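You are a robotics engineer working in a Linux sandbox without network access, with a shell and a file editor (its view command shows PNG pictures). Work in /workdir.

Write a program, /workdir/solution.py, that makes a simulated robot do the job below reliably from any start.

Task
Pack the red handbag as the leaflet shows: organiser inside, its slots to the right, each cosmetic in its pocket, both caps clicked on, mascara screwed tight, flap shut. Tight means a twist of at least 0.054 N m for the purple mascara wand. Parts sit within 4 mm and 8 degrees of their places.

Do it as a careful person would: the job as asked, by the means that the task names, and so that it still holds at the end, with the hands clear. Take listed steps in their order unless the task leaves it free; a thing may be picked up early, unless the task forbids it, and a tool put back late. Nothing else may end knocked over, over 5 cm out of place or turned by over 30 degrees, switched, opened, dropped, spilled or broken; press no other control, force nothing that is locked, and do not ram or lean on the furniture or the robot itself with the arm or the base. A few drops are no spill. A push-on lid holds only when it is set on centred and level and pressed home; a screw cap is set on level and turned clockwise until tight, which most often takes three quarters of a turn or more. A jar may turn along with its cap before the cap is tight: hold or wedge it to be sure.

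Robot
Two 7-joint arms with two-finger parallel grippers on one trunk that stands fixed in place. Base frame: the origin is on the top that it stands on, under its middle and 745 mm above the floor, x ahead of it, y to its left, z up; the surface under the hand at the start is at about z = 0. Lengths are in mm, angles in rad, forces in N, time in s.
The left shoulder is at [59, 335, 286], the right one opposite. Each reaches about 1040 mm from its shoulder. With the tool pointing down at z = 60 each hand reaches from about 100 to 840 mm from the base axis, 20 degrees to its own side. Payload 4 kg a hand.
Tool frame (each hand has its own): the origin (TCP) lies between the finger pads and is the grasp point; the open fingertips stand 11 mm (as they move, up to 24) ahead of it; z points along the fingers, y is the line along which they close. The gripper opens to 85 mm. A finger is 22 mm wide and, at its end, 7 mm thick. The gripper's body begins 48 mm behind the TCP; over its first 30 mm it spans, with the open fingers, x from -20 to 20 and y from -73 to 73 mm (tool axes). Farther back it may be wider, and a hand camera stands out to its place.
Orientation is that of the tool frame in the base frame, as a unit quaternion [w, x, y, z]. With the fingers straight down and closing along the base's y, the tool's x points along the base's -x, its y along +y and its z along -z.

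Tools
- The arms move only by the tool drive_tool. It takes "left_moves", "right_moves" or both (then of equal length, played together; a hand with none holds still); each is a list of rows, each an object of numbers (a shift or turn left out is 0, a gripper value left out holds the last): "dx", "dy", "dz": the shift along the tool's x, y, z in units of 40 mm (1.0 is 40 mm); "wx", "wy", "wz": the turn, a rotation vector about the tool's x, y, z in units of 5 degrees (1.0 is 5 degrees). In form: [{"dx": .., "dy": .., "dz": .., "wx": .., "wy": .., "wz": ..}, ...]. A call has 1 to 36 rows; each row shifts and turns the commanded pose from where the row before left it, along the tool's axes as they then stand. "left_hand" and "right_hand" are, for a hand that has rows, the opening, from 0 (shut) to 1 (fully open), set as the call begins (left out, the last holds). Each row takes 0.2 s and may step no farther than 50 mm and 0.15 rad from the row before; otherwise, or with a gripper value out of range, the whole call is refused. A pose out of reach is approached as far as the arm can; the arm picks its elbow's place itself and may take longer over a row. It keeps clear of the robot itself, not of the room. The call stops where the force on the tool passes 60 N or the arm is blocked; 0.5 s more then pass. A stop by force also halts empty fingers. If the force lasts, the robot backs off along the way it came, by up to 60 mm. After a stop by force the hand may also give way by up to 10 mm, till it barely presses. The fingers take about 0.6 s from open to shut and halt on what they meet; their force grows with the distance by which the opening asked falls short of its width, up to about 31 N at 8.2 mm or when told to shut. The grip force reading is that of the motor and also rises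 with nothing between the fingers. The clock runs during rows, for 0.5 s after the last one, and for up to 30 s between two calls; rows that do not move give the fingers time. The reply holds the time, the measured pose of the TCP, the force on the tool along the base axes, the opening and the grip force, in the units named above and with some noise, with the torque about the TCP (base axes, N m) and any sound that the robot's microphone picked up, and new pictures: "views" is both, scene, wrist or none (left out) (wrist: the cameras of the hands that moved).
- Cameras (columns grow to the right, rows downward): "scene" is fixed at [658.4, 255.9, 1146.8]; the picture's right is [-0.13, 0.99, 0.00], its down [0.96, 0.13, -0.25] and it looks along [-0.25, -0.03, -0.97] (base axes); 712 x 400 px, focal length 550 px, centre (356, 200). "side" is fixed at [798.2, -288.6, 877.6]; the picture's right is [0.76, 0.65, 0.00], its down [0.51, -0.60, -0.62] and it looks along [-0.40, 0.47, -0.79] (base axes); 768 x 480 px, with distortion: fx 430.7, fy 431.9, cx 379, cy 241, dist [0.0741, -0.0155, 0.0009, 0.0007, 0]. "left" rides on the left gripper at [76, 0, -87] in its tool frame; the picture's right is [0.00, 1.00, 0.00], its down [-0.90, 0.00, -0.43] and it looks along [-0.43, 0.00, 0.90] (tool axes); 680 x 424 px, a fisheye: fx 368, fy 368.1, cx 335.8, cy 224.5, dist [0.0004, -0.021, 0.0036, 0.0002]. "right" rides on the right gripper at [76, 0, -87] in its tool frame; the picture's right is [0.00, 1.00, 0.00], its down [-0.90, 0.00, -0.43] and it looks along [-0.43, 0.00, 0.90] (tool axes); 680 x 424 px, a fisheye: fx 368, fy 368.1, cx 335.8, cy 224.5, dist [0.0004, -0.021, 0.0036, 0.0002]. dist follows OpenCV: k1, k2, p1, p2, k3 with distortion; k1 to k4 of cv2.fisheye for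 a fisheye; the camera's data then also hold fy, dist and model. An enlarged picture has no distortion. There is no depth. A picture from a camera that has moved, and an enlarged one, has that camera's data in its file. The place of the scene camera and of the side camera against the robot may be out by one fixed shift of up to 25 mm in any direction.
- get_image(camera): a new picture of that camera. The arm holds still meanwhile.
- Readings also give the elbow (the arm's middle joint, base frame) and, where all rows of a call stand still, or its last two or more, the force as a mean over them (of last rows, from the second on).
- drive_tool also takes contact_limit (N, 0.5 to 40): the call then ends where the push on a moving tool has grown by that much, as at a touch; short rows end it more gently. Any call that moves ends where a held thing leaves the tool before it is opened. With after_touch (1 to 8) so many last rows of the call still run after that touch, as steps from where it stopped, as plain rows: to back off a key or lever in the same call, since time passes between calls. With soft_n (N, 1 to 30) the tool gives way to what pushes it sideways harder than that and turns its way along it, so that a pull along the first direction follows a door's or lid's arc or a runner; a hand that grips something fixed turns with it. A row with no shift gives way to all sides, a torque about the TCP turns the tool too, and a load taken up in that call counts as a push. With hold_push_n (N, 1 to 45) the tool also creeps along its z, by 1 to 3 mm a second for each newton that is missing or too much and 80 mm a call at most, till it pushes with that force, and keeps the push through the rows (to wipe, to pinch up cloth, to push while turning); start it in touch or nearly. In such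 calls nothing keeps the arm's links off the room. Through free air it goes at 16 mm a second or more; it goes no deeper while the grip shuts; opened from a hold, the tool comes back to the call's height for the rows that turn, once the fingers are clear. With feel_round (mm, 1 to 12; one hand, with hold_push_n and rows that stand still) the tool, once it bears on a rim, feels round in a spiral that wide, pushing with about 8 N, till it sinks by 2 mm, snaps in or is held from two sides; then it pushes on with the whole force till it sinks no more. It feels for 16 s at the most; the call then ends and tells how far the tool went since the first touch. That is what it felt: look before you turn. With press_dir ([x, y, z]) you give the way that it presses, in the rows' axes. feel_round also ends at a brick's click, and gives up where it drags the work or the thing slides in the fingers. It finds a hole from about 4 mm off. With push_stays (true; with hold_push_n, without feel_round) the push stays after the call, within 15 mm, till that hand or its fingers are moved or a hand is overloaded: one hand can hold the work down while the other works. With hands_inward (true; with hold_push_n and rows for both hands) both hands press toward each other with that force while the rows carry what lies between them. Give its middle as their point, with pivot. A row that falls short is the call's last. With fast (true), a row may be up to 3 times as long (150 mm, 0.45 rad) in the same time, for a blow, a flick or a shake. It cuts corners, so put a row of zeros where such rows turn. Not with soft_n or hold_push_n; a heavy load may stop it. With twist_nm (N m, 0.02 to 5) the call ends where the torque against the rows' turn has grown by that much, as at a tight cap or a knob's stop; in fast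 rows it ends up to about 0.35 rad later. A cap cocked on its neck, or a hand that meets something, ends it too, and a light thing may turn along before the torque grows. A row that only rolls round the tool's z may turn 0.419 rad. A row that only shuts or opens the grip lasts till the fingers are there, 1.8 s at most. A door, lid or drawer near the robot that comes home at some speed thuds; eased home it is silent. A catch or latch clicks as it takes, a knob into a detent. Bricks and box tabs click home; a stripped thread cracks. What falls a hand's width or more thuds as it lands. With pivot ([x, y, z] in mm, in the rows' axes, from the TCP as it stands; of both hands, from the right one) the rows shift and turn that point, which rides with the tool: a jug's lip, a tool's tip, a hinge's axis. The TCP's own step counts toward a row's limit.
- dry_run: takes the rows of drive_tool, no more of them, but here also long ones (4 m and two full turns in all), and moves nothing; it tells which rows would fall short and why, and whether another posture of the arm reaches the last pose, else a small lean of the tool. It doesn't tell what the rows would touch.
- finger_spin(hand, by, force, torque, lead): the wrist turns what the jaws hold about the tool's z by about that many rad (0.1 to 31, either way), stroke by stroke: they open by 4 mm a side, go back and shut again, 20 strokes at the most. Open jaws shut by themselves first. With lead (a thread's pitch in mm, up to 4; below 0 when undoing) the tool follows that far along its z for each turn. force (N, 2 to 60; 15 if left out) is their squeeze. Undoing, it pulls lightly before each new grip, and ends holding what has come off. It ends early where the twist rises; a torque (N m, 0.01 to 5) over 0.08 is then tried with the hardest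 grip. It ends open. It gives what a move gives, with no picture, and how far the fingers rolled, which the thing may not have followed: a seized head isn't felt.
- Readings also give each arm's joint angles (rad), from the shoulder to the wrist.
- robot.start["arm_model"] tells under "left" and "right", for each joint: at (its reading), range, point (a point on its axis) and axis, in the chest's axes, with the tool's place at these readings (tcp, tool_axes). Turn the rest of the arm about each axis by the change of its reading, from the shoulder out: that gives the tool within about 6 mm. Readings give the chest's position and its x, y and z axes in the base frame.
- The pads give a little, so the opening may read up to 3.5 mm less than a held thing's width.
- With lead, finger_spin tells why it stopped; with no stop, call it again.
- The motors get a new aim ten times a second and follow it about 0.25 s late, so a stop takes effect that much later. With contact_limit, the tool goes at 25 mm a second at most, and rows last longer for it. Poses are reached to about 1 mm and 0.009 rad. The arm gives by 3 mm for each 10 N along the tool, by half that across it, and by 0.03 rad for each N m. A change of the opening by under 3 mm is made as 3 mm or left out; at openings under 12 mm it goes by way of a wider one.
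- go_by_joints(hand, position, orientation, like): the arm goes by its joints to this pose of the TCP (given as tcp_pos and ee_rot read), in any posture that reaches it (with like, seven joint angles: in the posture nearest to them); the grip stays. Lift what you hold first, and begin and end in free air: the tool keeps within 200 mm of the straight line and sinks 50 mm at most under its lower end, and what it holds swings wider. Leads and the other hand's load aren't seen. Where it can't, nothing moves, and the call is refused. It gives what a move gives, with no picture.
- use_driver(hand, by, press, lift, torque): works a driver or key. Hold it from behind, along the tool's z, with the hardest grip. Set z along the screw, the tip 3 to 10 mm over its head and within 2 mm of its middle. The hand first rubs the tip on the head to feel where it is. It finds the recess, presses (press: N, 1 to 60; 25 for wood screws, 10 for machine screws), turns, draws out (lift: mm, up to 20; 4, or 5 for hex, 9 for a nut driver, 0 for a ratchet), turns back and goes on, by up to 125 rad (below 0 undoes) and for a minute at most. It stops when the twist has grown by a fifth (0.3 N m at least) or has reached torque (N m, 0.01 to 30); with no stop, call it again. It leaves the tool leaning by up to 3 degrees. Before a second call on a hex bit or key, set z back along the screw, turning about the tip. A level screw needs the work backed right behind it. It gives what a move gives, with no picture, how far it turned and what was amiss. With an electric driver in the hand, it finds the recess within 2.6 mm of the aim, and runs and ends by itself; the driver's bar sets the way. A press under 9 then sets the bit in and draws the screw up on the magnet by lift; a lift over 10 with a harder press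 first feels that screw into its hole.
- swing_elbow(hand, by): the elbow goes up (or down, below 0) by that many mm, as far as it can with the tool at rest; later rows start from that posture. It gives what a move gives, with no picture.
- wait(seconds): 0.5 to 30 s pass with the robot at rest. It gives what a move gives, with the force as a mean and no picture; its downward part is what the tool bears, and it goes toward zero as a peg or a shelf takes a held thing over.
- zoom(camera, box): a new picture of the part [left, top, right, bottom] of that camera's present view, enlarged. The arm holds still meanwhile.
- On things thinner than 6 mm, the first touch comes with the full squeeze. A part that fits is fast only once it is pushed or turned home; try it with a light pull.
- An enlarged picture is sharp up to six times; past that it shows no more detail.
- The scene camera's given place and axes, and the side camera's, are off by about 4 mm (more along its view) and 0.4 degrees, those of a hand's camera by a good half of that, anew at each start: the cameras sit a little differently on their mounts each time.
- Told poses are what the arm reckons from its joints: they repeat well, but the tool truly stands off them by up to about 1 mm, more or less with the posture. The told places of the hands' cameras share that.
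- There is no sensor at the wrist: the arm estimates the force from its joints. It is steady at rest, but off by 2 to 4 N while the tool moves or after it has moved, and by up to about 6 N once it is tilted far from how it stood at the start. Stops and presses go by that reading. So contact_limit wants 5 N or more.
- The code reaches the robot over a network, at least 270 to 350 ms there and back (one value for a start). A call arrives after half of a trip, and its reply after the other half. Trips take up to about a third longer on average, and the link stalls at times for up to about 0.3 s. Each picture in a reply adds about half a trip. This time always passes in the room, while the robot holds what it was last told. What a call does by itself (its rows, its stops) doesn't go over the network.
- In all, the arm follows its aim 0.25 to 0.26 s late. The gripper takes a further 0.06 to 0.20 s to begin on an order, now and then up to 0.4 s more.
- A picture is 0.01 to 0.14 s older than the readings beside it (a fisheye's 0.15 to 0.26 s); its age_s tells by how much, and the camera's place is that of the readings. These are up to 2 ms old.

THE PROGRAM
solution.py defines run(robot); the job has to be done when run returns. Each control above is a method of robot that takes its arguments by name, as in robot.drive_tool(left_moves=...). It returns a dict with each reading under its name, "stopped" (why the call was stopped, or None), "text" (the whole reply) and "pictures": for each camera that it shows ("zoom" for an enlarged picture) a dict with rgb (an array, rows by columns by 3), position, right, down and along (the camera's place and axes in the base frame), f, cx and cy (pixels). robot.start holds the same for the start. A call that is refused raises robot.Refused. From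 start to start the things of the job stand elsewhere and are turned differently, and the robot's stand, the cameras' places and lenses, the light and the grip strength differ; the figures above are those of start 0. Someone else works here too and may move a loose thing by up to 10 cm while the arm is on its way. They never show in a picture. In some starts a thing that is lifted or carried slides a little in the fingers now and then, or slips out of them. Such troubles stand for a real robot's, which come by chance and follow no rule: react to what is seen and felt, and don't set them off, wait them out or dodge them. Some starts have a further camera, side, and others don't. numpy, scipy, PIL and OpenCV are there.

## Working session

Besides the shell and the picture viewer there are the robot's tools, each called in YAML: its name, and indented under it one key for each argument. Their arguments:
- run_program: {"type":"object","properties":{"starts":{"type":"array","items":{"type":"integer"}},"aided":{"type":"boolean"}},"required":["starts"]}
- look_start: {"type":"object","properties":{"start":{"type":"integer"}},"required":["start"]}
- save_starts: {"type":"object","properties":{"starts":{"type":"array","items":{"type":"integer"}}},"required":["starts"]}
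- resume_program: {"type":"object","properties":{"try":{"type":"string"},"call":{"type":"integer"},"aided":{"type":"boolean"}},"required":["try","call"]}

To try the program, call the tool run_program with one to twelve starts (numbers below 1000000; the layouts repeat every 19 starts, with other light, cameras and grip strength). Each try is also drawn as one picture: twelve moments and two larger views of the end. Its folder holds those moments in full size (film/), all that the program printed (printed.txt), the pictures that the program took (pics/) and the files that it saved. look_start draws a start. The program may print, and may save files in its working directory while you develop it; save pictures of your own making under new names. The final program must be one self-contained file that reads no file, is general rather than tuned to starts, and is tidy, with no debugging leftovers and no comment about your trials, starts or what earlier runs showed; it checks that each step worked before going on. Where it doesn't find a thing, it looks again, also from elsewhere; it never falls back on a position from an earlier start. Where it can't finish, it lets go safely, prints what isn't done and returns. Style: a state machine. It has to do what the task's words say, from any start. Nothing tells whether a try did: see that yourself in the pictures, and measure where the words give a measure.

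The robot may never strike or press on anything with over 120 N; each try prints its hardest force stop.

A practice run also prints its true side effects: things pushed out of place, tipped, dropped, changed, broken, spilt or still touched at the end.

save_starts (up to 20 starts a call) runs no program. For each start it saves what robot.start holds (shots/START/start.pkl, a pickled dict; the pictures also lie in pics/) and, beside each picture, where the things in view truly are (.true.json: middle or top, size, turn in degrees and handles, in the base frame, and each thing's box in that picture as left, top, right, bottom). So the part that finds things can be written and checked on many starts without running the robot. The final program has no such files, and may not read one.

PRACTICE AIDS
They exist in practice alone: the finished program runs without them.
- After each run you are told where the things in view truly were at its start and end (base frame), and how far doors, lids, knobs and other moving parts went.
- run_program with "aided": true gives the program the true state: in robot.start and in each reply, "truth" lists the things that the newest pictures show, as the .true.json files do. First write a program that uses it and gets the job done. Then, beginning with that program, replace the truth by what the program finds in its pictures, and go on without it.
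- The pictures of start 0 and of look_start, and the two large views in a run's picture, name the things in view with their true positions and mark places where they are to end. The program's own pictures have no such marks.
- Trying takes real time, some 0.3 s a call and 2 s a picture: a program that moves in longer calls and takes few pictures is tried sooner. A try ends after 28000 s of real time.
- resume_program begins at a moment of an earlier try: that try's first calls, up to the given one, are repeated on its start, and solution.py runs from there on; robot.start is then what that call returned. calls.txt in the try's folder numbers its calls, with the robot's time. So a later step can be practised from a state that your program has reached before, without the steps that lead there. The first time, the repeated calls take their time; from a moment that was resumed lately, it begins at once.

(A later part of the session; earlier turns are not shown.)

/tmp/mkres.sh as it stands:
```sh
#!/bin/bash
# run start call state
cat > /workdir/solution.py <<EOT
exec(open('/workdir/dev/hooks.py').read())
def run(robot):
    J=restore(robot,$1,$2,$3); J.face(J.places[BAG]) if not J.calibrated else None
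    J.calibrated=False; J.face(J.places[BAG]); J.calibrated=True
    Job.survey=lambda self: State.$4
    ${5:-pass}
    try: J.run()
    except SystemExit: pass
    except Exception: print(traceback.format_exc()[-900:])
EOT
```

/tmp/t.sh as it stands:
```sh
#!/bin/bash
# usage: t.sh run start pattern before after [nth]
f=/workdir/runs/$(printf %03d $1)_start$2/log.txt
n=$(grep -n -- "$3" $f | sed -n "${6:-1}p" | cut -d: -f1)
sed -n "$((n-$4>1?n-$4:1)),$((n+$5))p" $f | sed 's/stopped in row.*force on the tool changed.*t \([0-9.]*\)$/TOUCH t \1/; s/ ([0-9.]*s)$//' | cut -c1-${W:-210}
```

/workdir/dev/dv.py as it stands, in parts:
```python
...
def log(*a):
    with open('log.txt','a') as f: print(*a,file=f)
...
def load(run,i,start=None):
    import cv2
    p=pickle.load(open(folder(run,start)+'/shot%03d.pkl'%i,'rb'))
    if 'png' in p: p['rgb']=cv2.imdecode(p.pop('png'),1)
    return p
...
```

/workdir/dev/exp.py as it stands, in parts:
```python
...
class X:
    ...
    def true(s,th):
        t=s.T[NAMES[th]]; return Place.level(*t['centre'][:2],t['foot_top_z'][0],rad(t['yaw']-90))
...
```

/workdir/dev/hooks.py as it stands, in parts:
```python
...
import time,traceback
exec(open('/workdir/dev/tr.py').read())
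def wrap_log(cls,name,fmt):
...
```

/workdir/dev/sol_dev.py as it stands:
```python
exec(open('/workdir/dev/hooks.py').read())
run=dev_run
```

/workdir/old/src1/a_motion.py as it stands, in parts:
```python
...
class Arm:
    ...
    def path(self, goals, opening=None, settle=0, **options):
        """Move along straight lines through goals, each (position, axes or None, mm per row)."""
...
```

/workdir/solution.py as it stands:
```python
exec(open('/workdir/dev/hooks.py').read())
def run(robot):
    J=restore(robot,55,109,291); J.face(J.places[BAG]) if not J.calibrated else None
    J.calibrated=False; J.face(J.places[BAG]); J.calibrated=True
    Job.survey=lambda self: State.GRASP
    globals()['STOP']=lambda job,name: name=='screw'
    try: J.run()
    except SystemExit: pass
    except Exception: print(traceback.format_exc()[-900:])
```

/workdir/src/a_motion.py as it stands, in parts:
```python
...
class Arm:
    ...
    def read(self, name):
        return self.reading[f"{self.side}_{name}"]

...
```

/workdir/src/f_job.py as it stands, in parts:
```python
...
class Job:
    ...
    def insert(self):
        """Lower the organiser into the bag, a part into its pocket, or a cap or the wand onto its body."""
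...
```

```bash
cd /workdir; W=170 /tmp/t.sh 58 109 "== SWEEP" 0 22; /tmp/mkres.sh 55 96 581 GRASP
```

```text
== SWEEP mascara wand call 301 t 606.1
    plan mascara wand left cost 5.02 direct False tcp [386. 107.  50.] psi -9 axis [ 0.26 -0.04 -0.97] open 30 out 1 landing mascara wand [300.9 111.2  30. ] LY -130
 #302 drive l 2  [586.7, 132.8, 192.3] F [-0.2, 0.2, -1.9] op 85.2 E [418, 301, 505]   t 610.6
 #303 drive l 36 {'left_hand': 0.0} [387.5, 148.7, 190.9] F [1.5, -0.6, -0.8] op 0.0 E [104, 83, 624]   t 618.8
 #304 drive l 1 {'left_hand': 0.0} [387.8, 149.0, 190.9] F [1.4, -0.4, -1.0] op 0.0 E [105, 83, 624]   t 619.8
 #305 swing l 0 {'by': 300.0} [388.3, 149.0, 191.2] F [1.2, -0.5, 0.0] op 0.0 E [168, 191, 668]  left hand out of reach, approached as far as the arm can: row 1 t 622.4
 #306 drive l 3  [386.3, 149.8, 118.1] F [1.8, 0.5, -1.3] op 0.0 E [196, 157, 645]   t 623.8
 #307 drive l 19 {'contact_limit': 6.0} [388.4, 170.4, 50.7] F [0.8, -1.2, 1.3] op 0.0 E [233, 132, 614]   t 628.4
 #308 drive l 13 {'contact_limit': 6.0} [386.7, 122.9, 50.9] F [0.2, -1.2, 0.9] op 0.0 E [223, 110, 605]   t 631.9
 #309 drive l 7  [387.2, 106.3, 118.8] F [0.5, -0.9, 1.2] op 0.0 E [196, 137, 634]   t 634.1
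== FIND mascara wand call 309 t 634.1
 #310 drive l 3  [386.5, 106.1, 191.4] F [-0.3, -0.7, -0.1] op 0.0 E [170, 169, 659]   t 635.5
 #311 drive l 7 {'left_hand': 1.0} [453.9, 47.9, 334.3] F [1.1, 0.0, 0.5] op 84.8 E [205, 146, 635]   t 637.8
 #312 shot 3 left 
    search mascara wand -> mascara wand [404.  100.7  30. ] LY 174 0.73 TRUE [406.0, 100.0, 30.0] -96.0 t90
 #313 drive l 9 {'left_hand': 1.0} [243.9, 72.6, 179.9] F [0.7, -2.7, -1.3] op 84.8 E [109, 180, 676]   t 641.3
 #314 drive l 2  [244.6, 73.4, 163.6] F [0.3, -0.2, -0.1] op 84.8 E [114, 170, 671]   t 642.5
 #315 shot 4 left 
 #316 drive l 2  [244.8, 73.0, 178.6] F [0.8, -1.4, -0.3] op 84.8 E [110, 179, 675]   t 644.3
 #317 drive l 11 {'left_hand': 1.0} [575.1, 36.3, 177.9] F [0.3, 0.2, 0.5] op 84.8 E [320, 98, 522]   t 647.5
 #318 drive l 2  [573.5, 37.0, 164.0] F [0.0, -1.1, -0.6] op 84.8 E [318, 98, 523]   t 648.7
 #319 shot 5 left 
    search mascara wand -> mascara wand [405.7 100.2  30. ] LY 174 0.86 TRUE [406.0, 100.0, 30.0] -96.0 t90
```

resume_program:
  try: "055_start96"
  call: 581
  aided: true

```text
start 96: the program ran to its end; ended at 1407 s after 105 calls; force stops 0; side effects: none; picture: runs/059_start96/film.png
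truly, at the start (base frame, mm): red handbag middle [374.0, 303.0, 80.0], turned 89.0 degrees; beige organiser middle [263.0, 48.0, 72.0], turned 89.0 degrees; gold lipstick middle [381.0, -27.0, 46.0], turned 89.0 degrees; purple mascara middle [383.0, 43.0, 41.0], turned 89.0 degrees; teal perfume spray middle [385.0, 113.0, 50.0], turned 89.0 degrees; orange serum bottle middle [439.0, 502.0, 69.0], turned 89.0 degrees; pink highlighter carton middle [329.0, 524.0, 46.0], turned 89.0 degrees; black blusher compact middle [331.0, 604.0, 40.0], turned 89.0 degrees; gold lipstick cap middle [461.0, -29.0, 31.0], turned 89.0 degrees; purple mascara wand middle [463.0, 41.0, 70.0], turned 89.0 degrees; teal perfume cap middle [464.0, 111.0, 35.0], turned 89.0 degrees; red handbag flap middle [264.0, 306.0, 163.0], turned to 172.0 degrees (shut 0.0, open 172.0); steel wand stand middle [463.0, 41.0, 49.0], turned 89.0 degrees; white work board middle [364.0, 303.0, 11.0], turned 89.0 degrees
truly, at the end (base frame, mm): red handbag middle [375.0, 303.0, 80.0], turned 88.0 degrees; beige organiser middle [375.0, 305.0, 78.0], turned 88.0 degrees; gold lipstick middle [372.0, 208.0, 71.0], turned 123.0 degrees; purple mascara middle [374.0, 241.0, 66.0], turned -97.0 degrees; teal perfume spray middle [374.0, 273.0, 75.0], turned 99.0 degrees; orange serum bottle middle [377.0, 338.0, 82.0], turned 70.0 degrees; pink highlighter carton middle [379.0, 374.0, 71.0], turned 88.0 degrees; black blusher compact middle [380.0, 406.0, 65.0], turned -92.0 degrees; gold lipstick cap middle [372.0, 208.0, 90.0], turned 103.0 degrees; purple mascara wand middle [374.0, 241.0, 91.0], turned -166.0 degrees; teal perfume cap middle [374.0, 273.0, 108.0], turned 87.0 degrees; red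 handbag flap middle [396.0, 303.0, 126.0], turned to -0.0 degrees (shut 0.0, open 172.0); handbag leaflet middle [3.0, 657.0, 133.0], turned 100.0 degrees
truly, parts that move: red handbag flap turns from 0 (shut) to 172 (open) degrees: 172 at the start, -0 to 172 on the way, -0 at the end
grasp: no hand can get at the serum
The handbag is packed and shut.
```

```bash
cd /workdir; cp dev/sol_dev.py solution.py
```

```text
(no output)
```

run_program:
  starts: [154,162,160,161,157,159,164,165]
  aided: true

```text
start 154: the program ran to its end; ended at 820 s after 411 calls; force stops 0; side effects: none; picture: runs/060_start154/film.png
truly, at the start (base frame, mm): red handbag middle [366.0, 314.0, 80.0], turned 91.0 degrees; beige organiser middle [264.0, 55.0, 72.0], turned 91.0 degrees; gold lipstick middle [385.0, -15.0, 46.0], turned 91.0 degrees; purple mascara middle [384.0, 55.0, 41.0], turned 91.0 degrees; teal perfume spray middle [383.0, 125.0, 50.0], turned 91.0 degrees; orange serum bottle middle [423.0, 515.0, 69.0], turned 91.0 degrees; pink highlighter carton middle [313.0, 534.0, 46.0], turned 91.0 degrees; black blusher compact middle [312.0, 614.0, 40.0], turned 91.0 degrees; gold lipstick cap middle [481.0, -76.0, 10.0], turned -66.0 degrees; purple mascara wand middle [464.0, 56.0, 70.0], turned 91.0 degrees; teal perfume cap middle [463.0, 126.0, 35.0], turned 91.0 degrees; steel wand stand middle [464.0, 56.0, 49.0], turned 91.0 degrees; red handbag flap middle [256.0, 313.0, 163.0], turned to 172.0 degrees (shut 0.0, open 172.0); white work board middle [356.0, 314.0, 11.0], turned 91.0 degrees
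truly, at the end (base frame, mm): red handbag middle [366.0, 315.0, 80.0], turned 91.0 degrees; beige organiser middle [366.0, 316.0, 78.0], turned 90.0 degrees; gold lipstick middle [367.0, 220.0, 71.0], turned 125.0 degrees; purple mascara middle [367.0, 253.0, 66.0], turned -159.0 degrees; teal perfume spray middle [367.0, 285.0, 75.0], turned 90.0 degrees; orange serum bottle middle [366.0, 350.0, 82.0], turned 90.0 degrees; pink highlighter carton middle [366.0, 386.0, 71.0], turned 91.0 degrees; black blusher compact middle [365.0, 418.0, 65.0], turned 90.0 degrees; gold lipstick cap middle [367.0, 220.0, 90.0], turned -110.0 degrees; purple mascara wand middle [367.0, 253.0, 91.0], turned -172.0 degrees; teal perfume cap middle [367.0, 285.0, 108.0], turned 90.0 degrees; red handbag flap middle [387.0, 315.0, 126.0], turned to -0.0 degrees (shut 0.0, open 172.0); handbag leaflet middle [-5.0, 620.0, 133.0], turned 85.0 degrees
truly, parts that move: red handbag flap turns from 0 (shut) to 172 (open) degrees: 172 at the start, -0 to 172 on the way, -0 at the end
The handbag is packed and shut.

start 162: the program ran to its end; ended at 801 s after 398 calls; force stops 0; side effects: none; picture: runs/060_start162/film.png
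truly, at the start (base frame, mm): red handbag middle [437.0, 191.0, 80.0], turned 44.0 degrees; beige organiser middle [178.0, 87.0, 72.0], turned 44.0 degrees; gold lipstick middle [210.0, -49.0, 46.0], turned 44.0 degrees; purple mascara middle [260.0, -1.0, 41.0], turned 44.0 degrees; teal perfume spray middle [300.0, 313.0, 40.0], turned -170.0 degrees; orange serum bottle middle [622.0, 287.0, 69.0], turned 44.0 degrees; pink highlighter carton middle [560.0, 380.0, 46.0], turned 44.0 degrees; black blusher compact middle [617.0, 435.0, 40.0], turned 44.0 degrees; gold lipstick cap middle [265.0, -107.0, 31.0], turned 44.0 degrees; purple mascara wand middle [316.0, -58.0, 70.0], turned 44.0 degrees; teal perfume cap middle [366.0, -10.0, 35.0], turned 44.0 degrees; red handbag flap middle [360.0, 270.0, 163.0], turned to 172.0 degrees (shut 0.0, open 172.0); steel wand stand middle [316.0, -58.0, 49.0], turned 44.0 degrees; handbag leaflet middle [289.0, 597.0, 133.0], turned 50.0 degrees; white work board middle [430.0, 198.0, 11.0], turned 44.0 degrees
truly, at the end (base frame, mm): red handbag middle [437.0, 191.0, 80.0], turned 44.0 degrees; beige organiser middle [439.0, 190.0, 78.0], turned 44.0 degrees; gold lipstick middle [370.0, 123.0, 71.0], turned 44.0 degrees; purple mascara middle [394.0, 146.0, 66.0], turned 40.0 degrees; teal perfume spray middle [417.0, 169.0, 75.0], turned 159.0 degrees; orange serum bottle middle [463.0, 213.0, 82.0], turned 44.0 degrees; pink highlighter carton middle [489.0, 238.0, 71.0], turned 44.0 degrees; black blusher compact middle [511.0, 260.0, 65.0], turned 44.0 degrees; gold lipstick cap middle [370.0, 123.0, 90.0], turned 44.0 degrees; purple mascara wand middle [394.0, 146.0, 91.0], turned 40.0 degrees; teal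 perfume cap middle [417.0, 169.0, 108.0], turned 42.0 degrees; handbag leaflet middle [289.0, 597.0, 133.0], turned 50.0 degrees
truly, parts that move: red handbag flap turns from 0 (shut) to 172 (open) degrees: 172 at the start, -0 to 172 on the way, -0 at the end
set_down: go_by_joints was refused: it found no way there; nothing moved
The handbag is packed and shut.

start 160: the program ran to its end; ended at 706 s after 346 calls; force stops 0; side effects: none; picture: runs/060_start160/film.png
truly, at the start (base frame, mm): red handbag middle [343.0, 310.0, 80.0], turned 86.0 degrees; beige organiser middle [221.0, 59.0, 72.0], turned 86.0 degrees; gold lipstick middle [336.0, -21.0, 46.0], turned 86.0 degrees; purple mascara middle [340.0, 49.0, 41.0], turned 86.0 degrees; teal perfume spray middle [345.0, 119.0, 50.0], turned 86.0 degrees; orange serum bottle middle [417.0, 505.0, 69.0], turned 86.0 degrees; pink highlighter carton middle [308.0, 533.0, 46.0], turned 86.0 degrees; black blusher compact middle [314.0, 612.0, 40.0], turned 86.0 degrees; gold lipstick cap middle [415.0, -26.0, 31.0], turned 86.0 degrees; purple mascara wand middle [420.0, 44.0, 70.0], turned 86.0 degrees; teal perfume cap middle [425.0, 114.0, 35.0], turned 86.0 degrees; red handbag flap middle [233.0, 317.0, 163.0], turned to 172.0 degrees (shut 0.0, open 172.0); steel wand stand middle [420.0, 44.0, 49.0], turned 86.0 degrees; white work board middle [333.0, 310.0, 11.0], turned 86.0 degrees
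truly, at the end (base frame, mm): red handbag middle [344.0, 311.0, 80.0], turned 86.0 degrees; beige organiser middle [345.0, 312.0, 78.0], turned 86.0 degrees; gold lipstick middle [338.0, 215.0, 71.0], turned 120.0 degrees; purple mascara middle [340.0, 248.0, 66.0], turned 168.0 degrees; teal perfume spray middle [343.0, 280.0, 75.0], turned 85.0 degrees; orange serum bottle middle [347.0, 345.0, 82.0], turned 86.0 degrees; pink highlighter carton middle [349.0, 381.0, 71.0], turned 86.0 degrees; black blusher compact middle [352.0, 412.0, 65.0], turned 86.0 degrees; gold lipstick cap middle [338.0, 215.0, 90.0], turned 101.0 degrees; purple mascara wand middle [340.0, 248.0, 91.0], turned 156.0 degrees; teal perfume cap middle [343.0, 280.0, 108.0], turned 85.0 degrees; red handbag flap middle [365.0, 309.0, 126.0], turned to -0.0 degrees (shut 0.0, open 172.0); handbag leaflet middle [-21.0, 662.0, 133.0], turned 91.0 degrees
truly, parts that move: red handbag flap turns from 0 (shut) to 172 (open) degrees: 172 at the start, -0 to 172 on the way, -0 at the end
The handbag is packed and shut.

start 161: the program ran to its end; ended at 825 s after 410 calls; force stops 0; side effects: none; picture: runs/060_start161/film.png
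truly, at the start (base frame, mm): red handbag middle [313.0, 305.0, 80.0], turned 89.0 degrees; beige organiser middle [201.0, 49.0, 72.0], turned 89.0 degrees; gold lipstick middle [320.0, -25.0, 46.0], turned 89.0 degrees; purple mascara middle [321.0, 45.0, 41.0], turned 89.0 degrees; teal perfume spray middle [323.0, 115.0, 50.0], turned 89.0 degrees; orange serum bottle middle [374.0, 504.0, 69.0], turned 89.0 degrees; pink highlighter carton middle [265.0, 526.0, 46.0], turned 89.0 degrees; black blusher compact middle [266.0, 606.0, 40.0], turned 89.0 degrees; gold lipstick cap middle [454.0, -90.0, 9.0], turned -81.0 degrees; purple mascara wand middle [401.0, 43.0, 70.0], turned 89.0 degrees; teal perfume cap middle [403.0, 113.0, 35.0], turned 89.0 degrees; red handbag flap middle [203.0, 308.0, 163.0], turned to 172.0 degrees (shut 0.0, open 172.0); white work board middle [301.0, 305.0, 11.0], turned 89.0 degrees; steel wand stand middle [401.0, 43.0, 49.0], turned 89.0 degrees
truly, at the end (base frame, mm): red handbag middle [313.0, 305.0, 80.0], turned 89.0 degrees; beige organiser middle [314.0, 305.0, 78.0], turned 88.0 degrees; gold lipstick middle [312.0, 209.0, 71.0], turned 121.0 degrees; purple mascara middle [313.0, 242.0, 66.0], turned -141.0 degrees; teal perfume spray middle [314.0, 274.0, 75.0], turned 89.0 degrees; orange serum bottle middle [316.0, 338.0, 82.0], turned 89.0 degrees; pink highlighter carton middle [316.0, 374.0, 71.0], turned 89.0 degrees; black blusher compact middle [318.0, 407.0, 65.0], turned 88.0 degrees; gold lipstick cap middle [312.0, 209.0, 90.0], turned -11.0 degrees; purple mascara wand middle [313.0, 242.0, 91.0], turned -178.0 degrees; teal perfume cap middle [314.0, 274.0, 108.0], turned 86.0 degrees; red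 handbag flap middle [334.0, 304.0, 126.0], turned to -0.0 degrees (shut 0.0, open 172.0)
truly, parts that move: red handbag flap turns from 0 (shut) to 172 (open) degrees: 172 at the start, -0 to 172 on the way, -0 at the end
insert: the organiser does not go in
The handbag is packed and shut.

start 157: the program ran to its end; ended at 886 s after 418 calls; force stops 0; side effects: none; picture: runs/060_start157/film.png
truly, at the start (base frame, mm): red handbag middle [368.0, 296.0, 80.0], turned 91.0 degrees; beige organiser middle [270.0, 36.0, 72.0], turned 91.0 degrees; gold lipstick middle [192.0, 40.0, 36.0], turned -35.0 degrees; purple mascara middle [390.0, 37.0, 41.0], turned 91.0 degrees; teal perfume spray middle [138.0, 142.0, 11.0], turned 78.0 degrees; orange serum bottle middle [423.0, 498.0, 69.0], turned 91.0 degrees; pink highlighter carton middle [312.0, 515.0, 46.0], turned 91.0 degrees; black blusher compact middle [310.0, 595.0, 40.0], turned 91.0 degrees; gold lipstick cap middle [472.0, -31.0, 31.0], turned 91.0 degrees; purple mascara wand middle [470.0, 39.0, 70.0], turned 91.0 degrees; teal perfume cap middle [468.0, 109.0, 35.0], turned 91.0 degrees; red handbag flap middle [258.0, 293.0, 163.0], turned to 172.0 degrees (shut 0.0, open 172.0); steel wand stand middle [470.0, 39.0, 49.0], turned 91.0 degrees; white work board middle [358.0, 296.0, 11.0], turned 91.0 degrees
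truly, at the end (base frame, mm): red handbag middle [369.0, 296.0, 80.0], turned 92.0 degrees; beige organiser middle [370.0, 296.0, 78.0], turned 91.0 degrees; gold lipstick middle [372.0, 200.0, 71.0], turned 13.0 degrees; purple mascara middle [372.0, 233.0, 66.0], turned -128.0 degrees; teal perfume spray middle [371.0, 265.0, 75.0], turned -9.0 degrees; orange serum bottle middle [370.0, 330.0, 82.0], turned 91.0 degrees; pink highlighter carton middle [369.0, 365.0, 71.0], turned 90.0 degrees; black blusher compact middle [369.0, 397.0, 65.0], turned 91.0 degrees; gold lipstick cap middle [372.0, 200.0, 90.0], turned 122.0 degrees; purple mascara wand middle [372.0, 233.0, 91.0], turned -150.0 degrees; teal perfume cap middle [371.0, 265.0, 108.0], turned 91.0 degrees; red handbag flap middle [389.0, 297.0, 126.0], turned to -0.0 degrees (shut 0.0, open 172.0); handbag leaflet middle [-3.0, 679.0, 133.0], turned 97.0 degrees
truly, parts that move: red handbag flap turns from 0 (shut) to 172 (open) degrees: 172 at the start, -0 to 172 on the way, -0 at the end
The handbag is packed and shut.

start 159: the program ran to its end; ended at 848 s after 420 calls; force stops 0; side effects: none; picture: runs/060_start159/film.png
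truly, at the start (base frame, mm): red handbag middle [355.0, 301.0, 80.0], turned 88.0 degrees; beige organiser middle [239.0, 47.0, 72.0], turned 88.0 degrees; gold lipstick middle [516.0, 202.0, 36.0], turned 77.0 degrees; purple mascara middle [359.0, 41.0, 41.0], turned 88.0 degrees; teal perfume spray middle [362.0, 110.0, 50.0], turned 88.0 degrees; orange serum bottle middle [423.0, 498.0, 69.0], turned 88.0 degrees; pink highlighter carton middle [314.0, 523.0, 46.0], turned 88.0 degrees; black blusher compact middle [317.0, 603.0, 40.0], turned 88.0 degrees; gold lipstick cap middle [467.0, -111.0, 10.0], turned -64.0 degrees; purple mascara wand middle [439.0, 37.0, 70.0], turned 88.0 degrees; teal perfume cap middle [442.0, 107.0, 35.0], turned 88.0 degrees; steel wand stand middle [439.0, 37.0, 49.0], turned 88.0 degrees; red handbag flap middle [245.0, 305.0, 163.0], turned to 172.0 degrees (shut 0.0, open 172.0); white work board middle [345.0, 301.0, 11.0], turned 88.0 degrees
truly, at the end (base frame, mm): red handbag middle [355.0, 301.0, 80.0], turned 88.0 degrees; beige organiser middle [356.0, 301.0, 78.0], turned 88.0 degrees; gold lipstick middle [352.0, 205.0, 71.0], turned 76.0 degrees; purple mascara middle [354.0, 238.0, 66.0], turned -175.0 degrees; teal perfume spray middle [354.0, 270.0, 75.0], turned 87.0 degrees; orange serum bottle middle [357.0, 335.0, 82.0], turned 88.0 degrees; pink highlighter carton middle [358.0, 371.0, 71.0], turned 88.0 degrees; black blusher compact middle [359.0, 402.0, 65.0], turned 88.0 degrees; gold lipstick cap middle [352.0, 205.0, 90.0], turned -57.0 degrees; purple mascara wand middle [354.0, 238.0, 91.0], turned 147.0 degrees; teal perfume cap middle [355.0, 270.0, 109.0], turned 88.0 degrees; red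 handbag flap middle [376.0, 300.0, 126.0], turned to -0.0 degrees (shut 0.0, open 172.0); handbag leaflet middle [-5.0, 634.0, 133.0], turned 74.0 degrees
truly, parts that move: red handbag flap turns from 0 (shut) to 172 (open) degrees: 172 at the start, -0 to 172 on the way, -0 at the end
grasp: the organiser is not between the fingers
grasp: the left hand was held up on its way
The handbag is packed and shut.

start 164: the program ran to its end; ended at 842 s after 426 calls; force stops 0; side effects: none; picture: runs/060_start164/film.png
truly, at the start (base frame, mm): red handbag middle [360.0, 290.0, 80.0], turned 90.0 degrees; beige organiser middle [255.0, 32.0, 72.0], turned 90.0 degrees; gold lipstick middle [403.0, -101.0, 36.0], turned 13.0 degrees; purple mascara middle [375.0, 30.0, 41.0], turned 90.0 degrees; teal perfume spray middle [375.0, 100.0, 50.0], turned 90.0 degrees; orange serum bottle middle [420.0, 490.0, 69.0], turned 90.0 degrees; pink highlighter carton middle [310.0, 510.0, 46.0], turned 90.0 degrees; black blusher compact middle [310.0, 590.0, 40.0], turned 90.0 degrees; gold lipstick cap middle [528.0, -66.0, 10.0], turned 32.0 degrees; purple mascara wand middle [455.0, 30.0, 70.0], turned 90.0 degrees; teal perfume cap middle [455.0, 100.0, 35.0], turned 90.0 degrees; steel wand stand middle [455.0, 30.0, 49.0], turned 90.0 degrees; red handbag flap middle [250.0, 290.0, 163.0], turned to 172.0 degrees (shut 0.0, open 172.0); white work board middle [350.0, 290.0, 11.0], turned 90.0 degrees
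truly, at the end (base frame, mm): red handbag middle [361.0, 290.0, 80.0], turned 90.0 degrees; beige organiser middle [362.0, 289.0, 78.0], turned 90.0 degrees; gold lipstick middle [362.0, 193.0, 71.0], turned 41.0 degrees; purple mascara middle [362.0, 226.0, 66.0], turned -146.0 degrees; teal perfume spray middle [362.0, 258.0, 75.0], turned 89.0 degrees; orange serum bottle middle [362.0, 323.0, 82.0], turned 90.0 degrees; pink highlighter carton middle [362.0, 358.0, 71.0], turned 90.0 degrees; black blusher compact middle [362.0, 390.0, 65.0], turned 91.0 degrees; gold lipstick cap middle [362.0, 193.0, 90.0], turned 19.0 degrees; purple mascara wand middle [362.0, 226.0, 91.0], turned 177.0 degrees; teal perfume cap middle [362.0, 258.0, 108.0], turned 90.0 degrees; handbag leaflet middle [6.0, 642.0, 133.0], turned 97.0 degrees; red handbag flap middle [381.0, 290.0, 126.0], turned to -0.0 degrees (shut 0.0, open 172.0)
truly, parts that move: red handbag flap turns from 0 (shut) to 172 (open) degrees: 172 at the start, -0 to 172 on the way, -0 at the end
grasp: the fingers met something on their way to the lipstick cap
The handbag is packed and shut.

start 165: the program ran to its end; ended at 813 s after 409 calls; force stops 0; side effects: none; picture: runs/060_start165/film.png
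truly, at the start (base frame, mm): red handbag middle [360.0, 290.0, 80.0], turned 90.0 degrees; beige organiser middle [255.0, 32.0, 72.0], turned 90.0 degrees; gold lipstick middle [472.0, -101.0, 36.0], turned 47.0 degrees; purple mascara middle [375.0, 30.0, 41.0], turned 90.0 degrees; teal perfume spray middle [177.0, 55.0, 40.0], turned -115.0 degrees; orange serum bottle middle [420.0, 490.0, 69.0], turned 90.0 degrees; pink highlighter carton middle [310.0, 510.0, 46.0], turned 90.0 degrees; black blusher compact middle [310.0, 590.0, 40.0], turned 90.0 degrees; gold lipstick cap middle [525.0, -61.0, 9.0], turned 6.0 degrees; purple mascara wand middle [455.0, 30.0, 70.0], turned 90.0 degrees; teal perfume cap middle [455.0, 100.0, 35.0], turned 90.0 degrees; red handbag flap middle [250.0, 290.0, 163.0], turned to 172.0 degrees (shut 0.0, open 172.0); steel wand stand middle [455.0, 30.0, 49.0], turned 90.0 degrees; white work board middle [350.0, 290.0, 11.0], turned 90.0 degrees
truly, at the end (base frame, mm): red handbag middle [361.0, 290.0, 80.0], turned 90.0 degrees; beige organiser middle [362.0, 291.0, 78.0], turned 90.0 degrees; gold lipstick middle [362.0, 194.0, 71.0], turned 78.0 degrees; purple mascara middle [362.0, 227.0, 66.0], turned -158.0 degrees; teal perfume spray middle [362.0, 260.0, 75.0], turned -117.0 degrees; orange serum bottle middle [362.0, 323.0, 82.0], turned 90.0 degrees; pink highlighter carton middle [362.0, 360.0, 71.0], turned 90.0 degrees; black blusher compact middle [362.0, 392.0, 65.0], turned 91.0 degrees; gold lipstick cap middle [362.0, 194.0, 90.0], turned -130.0 degrees; purple mascara wand middle [362.0, 227.0, 91.0], turned 164.0 degrees; teal perfume cap middle [362.0, 260.0, 108.0], turned 90.0 degrees; red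 handbag flap middle [381.0, 290.0, 126.0], turned to -0.0 degrees (shut 0.0, open 172.0); handbag leaflet middle [-24.0, 667.0, 133.0], turned 71.0 degrees
truly, parts that move: red handbag flap turns from 0 (shut) to 172 (open) degrees: 172 at the start, -0 to 172 on the way, -0 at the end
The handbag is packed and shut.
```

```bash
cd /workdir; export W=175; echo 161; /tmp/t.sh 60 161 TROUBLE 13 8; echo 159; /tmp/t.sh 60 159 "TROUBLE the left" 8 6; echo 164; /tmp/t.sh 60 164 TROUBLE 7 7
```

```text
161
 #25 drive l 1 {'left_hand': 0.0} [202.6, 48.2, 118.1] F [0.6, 3.7, 4.1] op 8.0 E [147, 224, 683]   t 63.6
 #26 drive l 8  [201.8, 48.6, 246.3] F [0.3, 1.5, -2.5] op 8.0 E [90, 303, 705]   t 66.1
== INSERT organiser call 26 t 66.1
 #27 drive l 4  [202.5, 48.8, 351.8] F [-1.4, 1.6, -1.7] op 8.0 E [68, 329, 707]   t 68.1
 #28 drive l 11  [255.8, 307.7, 349.3] F [-1.2, 1.8, -3.2] op 8.0 E [-46, 399, 687]   t 71.2
 #29 drive l 3  [255.1, 307.7, 271.2] F [0.0, 2.2, -3.2] op 8.0 E [-30, 387, 693]   t 72.7
 #30 shot 9 left 
    hold organiser shift [-1.   0.8  0.4] turn [-0.  -0.2 -0. ] share 0.92 agree 0.92  true-old(tool) [-1.   0.9  0.1] tilt 0 ov029
    refit handbag [264.5 306.9 120.6] -1.4 share 0.73 moved [-0.9 -0.8  0. ] TRUE [313.0, 305.0, 80.0] 89.0 t0 ov030
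 #31 drive l 3  [315.5, 306.0, 270.7] F [0.1, 0.8, -0.9] op 8.0 E [29, 353, 705]   t 75.1
 #32 drive l 4  [314.7, 306.0, 243.3] F [-1.1, 2.0, -2.3] op 8.0 E [42, 346, 706]   t 76.8
 #33 drive l 2  [314.9, 306.0, 236.9] F [-0.3, 3.5, -3.5] op 8.0 E [45, 344, 706]   t 78.0
 #34 drive l 36 {'contact_limit': 6.0} [315.8, 306.6, 160.7] F [0.0, -0.3, 0.5] op 8.0 E [104, 316, 704] TOUCH t 84.5
!! TROUBLE the organiser does not go in
== RECOVER organiser call 34 t 84.5
 #35 drive l 7  [315.3, 305.9, 247.4] F [-1.1, 3.9, -0.7] op 8.0 E [39, 347, 706]   t 86.7
 #36 drive l 2  [316.2, 306.3, 261.8] F [-0.2, 4.1, -1.7] op 8.0 E [32, 351, 705]   t 88.1
 #37 drive l 4  [315.5, 306.8, 360.3] F [-0.6, 3.7, -2.8] op 8.0 E [5, 364, 702]   t 89.8
 #38 go_by l 0  [297.8, 378.5, 373.7] F [-0.7, -0.1, -4.3] op 8.0 E [-31, 277, 693]   t 95.3
 #39 drive l 2  [297.0, 378.6, 374.8] F [0.3, 0.7, -4.8] op 8.0 E [-31, 277, 693]   t 96.6
 #40 shot 10 left 
    search handbag -> handbag [265.6 306.  120.6] -1.5 1.00 TRUE [313.0, 305.0, 80.0] 89.0 t0
159
    ELBOW sim [204. 250. 673.] [ 3.54 -0.41  2.71  1.81  0.2   0.97 -2.18] real [3.06, -0.764, 1.782, 1.819, 0.794, 1.246, -2.782]
 #77 swing l 0 {'by': 300.0} [359.0, 40.7, 188.9] F [-0.1, -1.3, 0.6] op 30.0 E [347, 340, 594]  left hand out of reach, approached as far as the arm can: row 1 t 172.6
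 #78 drive l 2  [358.0, 42.3, 149.6] F [-0.4, 2.8, 0.0] op 30.0 E [429, 348, 488]   t 174.3
    ELBOW sim [361. 331. 580.] [ 3.1  -0.81  1.85  1.88  0.86  1.16 -2.83] real [3.061, -1.086, 1.527, 1.89, 1.101, 1.459, -3.063]
 #79 shot 19 left 
    refit mascara [358.9  40.3  41. ] -2.3 share 0.93 moved [ 0.3 -0.   0. ] TRUE [359.0, 41.0, 41.0] 88.0 t0 ov038
 #80 swing l 0 {'by': 300.0} [358.0, 42.3, 149.7] F [-0.3, 2.8, 0.0] op 30.0 E [429, 348, 488]  left hand out of reach, approached as far as the arm can: row 1 t 176.0
 #81 drive l 9 {'contact_limit': 15.0} [358.0, 42.3, 149.7] F [-0.3, 2.8, 0.1] op 30.0 E [429, 348, 488]  left hand out of reach, approached as far as the arm can: row 1 (row 
!! TROUBLE the left hand was held up on its way
== RECOVER mascara call 81 t 177.0
 #82 drive l 5  [357.9, 42.4, 189.5] F [0.5, 0.8, -1.9] op 30.0 E [395, 353, 539]   t 178.9
== FIND mascara call 82 t 178.9
 #83 drive l 7 {'left_hand': 1.0} [358.5, 38.8, 200.1] F [-0.4, 1.8, 2.2] op 85.1 E [383, 345, 556]  left hand out of reach, approached as far as the arm can: row 1 (row 1: jo
 #84 drive l 5  [358.6, 38.5, 361.1] F [-1.6, 2.4, -1.2] op 85.1 E [304, 342, 628]   t 182.4
 #85 go_by l 0  [344.6, -4.6, 360.4] F [-0.7, 0.1, -1.0] op 85.1 E [156, 178, 666]   t 188.7
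164
 #165 drive l 2  [541.6, -158.8, 185.1] F [-1.3, 0.1, -0.6] op 85.1 E [315, 59, 482]   t 313.4
 #166 drive l 15 {'left_hand': 0.66} [528.8, -66.6, 184.0] F [-1.5, 0.1, -0.1] op 56.2 E [253, 73, 557]   t 317.4
 #167 drive l 3  [527.9, -66.7, 94.5] F [-0.8, 0.8, -0.3] op 56.2 E [265, 51, 525]   t 318.8
 #168 shot 33 left 
    refit lipstick cap [528.6 -66.8   9.5] LY -95 share 0.82 moved [ 0.6 -0.2  0. ] TRUE [528.0, -66.0, 10.0] 32.0 t90 ov062
 #169 drive l 9 {'contact_limit': 15.0} [528.2, -66.8, 54.5] F [-1.6, -0.1, 1.5] op 56.2 E [273, 45, 511]   t 321.9
 #170 drive l 9 {'contact_limit': 6.0} [528.8, -67.8, 37.1] F [-2.1, 0.5, 2.0] op 56.2 E [278, 42, 502] TOUCH t 324.3
!! TROUBLE the fingers met something on their way to the lipstick cap
== RECOVER lipstick cap call 170 t 324.3
 #171 drive l 8  [528.2, -67.0, 168.5] F [0.0, -0.4, -0.1] op 56.2 E [256, 72, 554]   t 326.7
== FIND lipstick cap call 171 t 326.7
 #172 drive l 2  [528.7, -67.4, 184.7] F [-1.0, -0.5, -1.0] op 56.2 E [256, 75, 558]   t 328.1
 #173 drive l 5 {'left_hand': 1.0} [483.7, -43.6, 334.7] F [-2.7, -0.2, 0.0] op 85.1 E [132, 135, 652]   t 330.0
 #174 shot 34 left 
    search lipstick cap -> lipstick cap [ 527.6 -124.     9.5] LY -96 0.85 TRUE [528.0, -122.0, 9.0] -1.0 t89
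```

```bash
cd /workdir; export W=200; /tmp/t.sh 60 162 TROUBLE 16 14 | grep -v "refit\|shot"
```

```text
    borne_out perfume 0.55
 #63 drive l 9 {'contact_limit': 15.0} [306.6, 338.4, 90.0] F [-0.4, 0.8, 1.0] op 30.8 E [203, 516, 635]   t 141.1
 #64 drive l 9 {'contact_limit': 6.0} [302.0, 324.2, 64.8] F [0.2, 0.6, 1.4] op 30.8 E [224, 530, 618]   t 143.8
 #65 drive l 1 {'left_hand': 0.0} [302.1, 324.4, 65.0] F [0.2, 0.8, 1.5] op 22.8 E [224, 530, 618]   t 145.2
    NEAR flap 2
 #66 drive l 15  [252.9, 323.9, 218.5] F [1.3, 1.1, 0.9] op 22.8 E [90, 379, 703]   t 149.1
== SET_DOWN perfume call 66 t 149.1
 #67 drive l 3  [253.3, 324.1, 289.8] F [-1.2, -0.6, 1.2] op 22.8 E [74, 311, 706]   t 150.9
 #68 drive l 36  [234.3, 138.9, 290.7] F [-3.4, -1.2, 1.0] op 22.8 E [4, -79, 368]  left hand out of reach, approached as far as the arm can: row 34 (row 34: the arm would meet the robot's body; short
 #69 drive l 3  [234.5, 139.0, 290.8] F [-3.5, -1.3, 0.9] op 22.8 E [4, -79, 368]  left hand out of reach, approached as far as the arm can: row 1 (row 1: the arm would meet the robot's body; short by
 #70 swing l 0 {'by': 300.0} [234.5, 139.0, 290.8] F [-3.5, -1.2, 0.8] op 22.8 E [4, -79, 368]  left hand out of reach, approached as far as the arm can: row 1 t 163.2
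 #71 drive l 3  [234.3, 139.3, 360.2] F [-2.0, -0.8, 0.2] op 22.8 E [-15, -49, 453]   t 164.7
 #72 swing l 0 {'by': 300.0} [234.4, 139.3, 359.8] F [-1.8, -0.9, 0.1] op 22.8 E [-15, -49, 452]  left hand out of reach, approached as far as the arm can: row 1 t 166.2
 #73 drive l 5  [260.0, 109.3, 360.8] F [-0.8, 1.5, 0.3] op 22.8 E [-28, 32, 570]   t 168.1
!! TROUBLE go_by_joints was refused: it found no way there; nothing moved
== RECOVER perfume call 73 t 168.1
    plan perfume left cost 0.00 direct True tcp [158.  47.  90.] psi -136 axis [ 0.  0. -1.] open 37 out 1 landing None
== SET_DOWN perfume call 73 t 168.1
 #74 drive l 31  [166.1, 56.8, 229.6] F [-0.5, -0.4, 2.0] op 22.8 E [63, 259, 701]   t 175.9
 #75 drive l 4  [166.7, 55.9, 121.9] F [-0.5, 0.3, 0.7] op 22.8 E [106, 123, 650]   t 177.6
    hold perfume shift [ 0.4  0.6 -0.1] turn [ 0.1 -0.2  0. ] share 0.80 agree 0.79  true-old(tool) [ 0.   0.8 -0.1] tilt 0 ov037
 #77 drive l 3  [167.7, 55.1, 98.9] F [0.2, 1.4, 1.3] op 22.8 E [126, 99, 631]   t 180.0
 #78 drive l 10 {'contact_limit': 6.0} [167.1, 54.9, 86.8] F [1.4, 1.0, 2.1] op 22.8 E [134, 88, 622] TOUCH t 182.8
 #79 drive l 1 {'left_hand': 0.41} [167.1, 54.9, 86.8] F [1.0, 1.2, 1.1] op 34.3 E [134, 88, 622]   t 184.4
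 #80 drive l 4  [188.2, 75.3, 138.3] F [-1.7, 1.2, 1.7] op 34.3 E [118, 140, 657]   t 186.0
== GRASP perfume call 80 t 186.0
    plan perfume left cost 0.00 direct True tcp [158.  47.  90.] psi -136 axis [ 0.  0. -1.] open 37 out 1 landing None
 #81 drive l 3  [189.1, 75.5, 190.2] F [-0.6, -0.2, 1.7] op 34.3 E [86, 196, 684]   t 187.7
```

```bash
cd /workdir; python3 - <<'EOF'
import re,glob,numpy as np
R=[]
for f in sorted(glob.glob('runs/0[456]*_start*/log.txt')):
    s=open(f).read()
    if '== SHUT' not in s or 'CENTRE serum' not in s: continue
    t=s[s.rindex('== CENTRE'):]; t=t[:t.index('== CHOOSE')] if '== CHOOSE' in t else ''
    b=re.findall(r'refit handbag \[(.*?)\] (\S+) share.*?TRUE \[(.*?)\] (\S+)',t); o=re.findall(r'refit organiser \[(.*?)\] (\S+) share.*?TRUE \[(.*?)\] (\S+)',t)
    if not b or not o: continue
    b,o=b[-1],o[-1]; y=np.radians(float(b[1])); ax=np.array([[np.cos(y),np.sin(y)],[-np.sin(y),np.cos(y)]])
    bm=np.array(b[0].split(),float)[:2]+48.4*ax[0]; om=np.array(o[0].split(),float)[:2]
    bt=np.array(b[2].split(','),float)[:2]; ot=np.array(o[2].split(','),float)[:2]
    R.append([*(ax@(om-bm)),*(ax@(ot-bt))])
R=np.array(R); print(len(R)); print('measured',R[:,:2].mean(0).round(2),R[:,:2].std(0).round(2),'true',R[:,2:].mean(0).round(2),R[:,2:].std(0).round(2),'err',(R[:,2:]-R[:,:2]).mean(0).round(2),(R[:,2:]-R[:,:2]).std(0).round(2),'max true',np.hypot(*R[:,2:].T).max())
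import sys; sys.path.insert(0,'dev'); exec(open('dev/tr.py').read()); print(BAG.middle)
EOF
```

```text
67
measured [1.88 0.12] [0.52 0.9 ] true [0.96 0.17] [0.78 1.09] err [-0.92  0.05] [0.46 0.69] max true 3.162277660168379
[-49.99   0.   120.55]
```

```bash
cd /workdir; python3 - <<'EOF'
import re,glob,numpy as np
R=[]
for f in sorted(glob.glob('runs/0[456]*_start*/log.txt')):
    s=open(f).read()
    for t in s.split('== CENTRE')[1:]:
        t=t[:t.index('\n== ')] if '\n== ' in t else t
        B=re.findall(r'refit handbag \[(.*?)\] (\S+) share (\S+).*?TRUE \[(.*?)\] (\S+)',t); O=re.findall(r'refit organiser \[(.*?)\] (\S+) share (\S+).*?TRUE \[(.*?)\] (\S+)',t)
        for k,(b,o) in enumerate(zip(B,O)):
            y=np.radians(float(b[1])); ax=np.array([[np.cos(y),np.sin(y)],[-np.sin(y),np.cos(y)]])
            bm=np.array(b[0].split(),float)[:2]+49.99*ax[0]; om=np.array(o[0].split(),float)[:2]
            bt=np.array(b[3].split(','),float)[:2]; ot=np.array(o[3].split(','),float)[:2]
            R.append((f.split('/')[1],t.split()[0],k,len(B),ax@(om-bm),ax@(ot-bt),b[2],o[2]))
E=np.array([r[5]-r[4] for r in R]); print(len(R),E.mean(0).round(2),E.std(0).round(2), 'rounds',np.bincount([r[3] for r in R if r[2]==0]))
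for r in sorted(R,key=lambda r:-np.linalg.norm(r[5]-r[4]))[:6]: print(*r[:4],r[4].round(1),r[5].round(1),*r[6:])
print()
for r in sorted([r for r in R if r[1]=='serum' and r[2]==r[3]-1],key=lambda r:-np.linalg.norm(r[5]))[:6]: print(*r[:4],r[4].round(1),r[5].round(1),*r[6:])
A=np.array([r[4] for r in R if r[2]>0]); print('after a shift',len(A),A.mean(0).round(2),A.std(0).round(2))
EOF
```

```text
329 [0.64 0.26] [0.43 0.7 ] rounds [  0 118 101   3]
049_start103 mascara 0 2 [ 4.1 -1.5] [5.  0.3] 0.73 0.88
041_start71 serum 2 3 [-0.4 -1.4] [1. 0.] 0.74 0.50
045_start81 serum 0 2 [ 1.8 -0.5] [3.  0.9] 0.74 0.94
053_start115 mascara 1 2 [0.2 0.5] [2. 0.] 0.74 0.95
048_start96 mascara 0 2 [ 1.9 -0.5] [3.  1.1] 0.72 0.95
049_start4 organiser 0 1 [ 0.4 -0.8] [2.  0.1] 0.72 0.94

053_start122 serum 0 1 [ 1.6 -0.1] [ 3.1 -0.8] 0.72 0.92
047_start101 serum 0 1 [0.4 1.7] [1.9 2.1] 0.74 0.92
041_start73 serum 0 1 [0.4 1.3] [0.9 2. ] 0.74 0.92
045_start77 serum 0 1 [ 0.3 -1.5] [ 1. -2.] 0.72 0.94
045_start79 serum 0 1 [ 1.2 -0.4] [ 2.  -0.9] 0.72 0.79
046_start82 serum 1 2 [ 0.7 -0.2] [ 2.1 -0.9] 0.72 0.91
after a shift 107 [ 0.03 -0.28] [0.37 0.87]
```

```bash
cd /workdir; python3 - <<'EOF'
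import re,glob,numpy as np,json
R=[]
for f in sorted(glob.glob('runs/0[456]*_start*/log.txt')):
    s=open(f).read()
    for t in s.split('== CENTRE')[1:]:
        t=t[:t.index('\n== ')] if '\n== ' in t else t
        B=re.findall(r'refit handbag \[(.*?)\] (\S+) share (\S+).*?TRUE \[(.*?)\] (\S+)',t); O=re.findall(r'refit organiser \[(.*?)\] (\S+) share (\S+).*?TRUE \[(.*?)\] (\S+)',t)
        for k,(b,o) in enumerate(zip(B,O)):
            y=np.radians(float(b[1])); ax=np.array([[np.cos(y),np.sin(y)],[-np.sin(y),np.cos(y)]])
            bm=np.array(b[0].split(),float)[:2]+49.99*ax[0]; om=np.array(o[0].split(),float)[:2]
            bt=np.array(b[3].split(','),float)[:2]; ot=np.array(o[3].split(','),float)[:2]
            R.append([*(ax@(bm-bt)),*(ax@(om-ot))])
R=np.array(R); print(R.mean(0).round(2),R.std(0).round(2))
f=sorted(glob.glob('shots/0/**/*.true.json',recursive=True)+glob.glob('start0/pics/*true*'))[0]; T=json.load(open(f)); 
for t in (T if isinstance(T,list) else T.get('things',T.values())):
    if 'handbag' in str(t.get('name','')) or 'organiser' in str(t.get('name','')): print({k:v for k,v in t.items() if k!='box'})
EOF
```

```text
[ 0.68  0.23  0.05 -0.03] [0.72 0.93 0.76 0.69]
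{'name': 'red handbag', 'centre': [355.0, 292.0, 80.0], 'size': [250.0, 90.0, 115.0], 'yaw': 90.0, 'tilt': 0, 'foot_top_z': [22.0, 137.0]}
{'name': 'beige organiser', 'centre': [251.0, 34.0, 72.0], 'size': [232.0, 66.0, 100.0], 'yaw': 90.0, 'tilt': 0, 'foot_top_z': [22.0, 122.0]}
{'name': 'red handbag flap', 'centre': [245.0, 292.0, 163.0], 'handles': [[217.0, 292.0, 216.0]], 'moves': 'turns', 'axis': [0.0, -1.0, 0.0], 'pivot': [309.0, 292.0, 140.0], 'now': 172.0, 'shut_open': [0.0, 172.0]}
{'name': 'handbag leaflet', 'centre': [40.0, 615.0, 133.0], 'size': [420.0, 193.0, 265.0], 'yaw': 81.0, 'tilt': 0, 'foot_top_z': [0.0, 265.0]}
```

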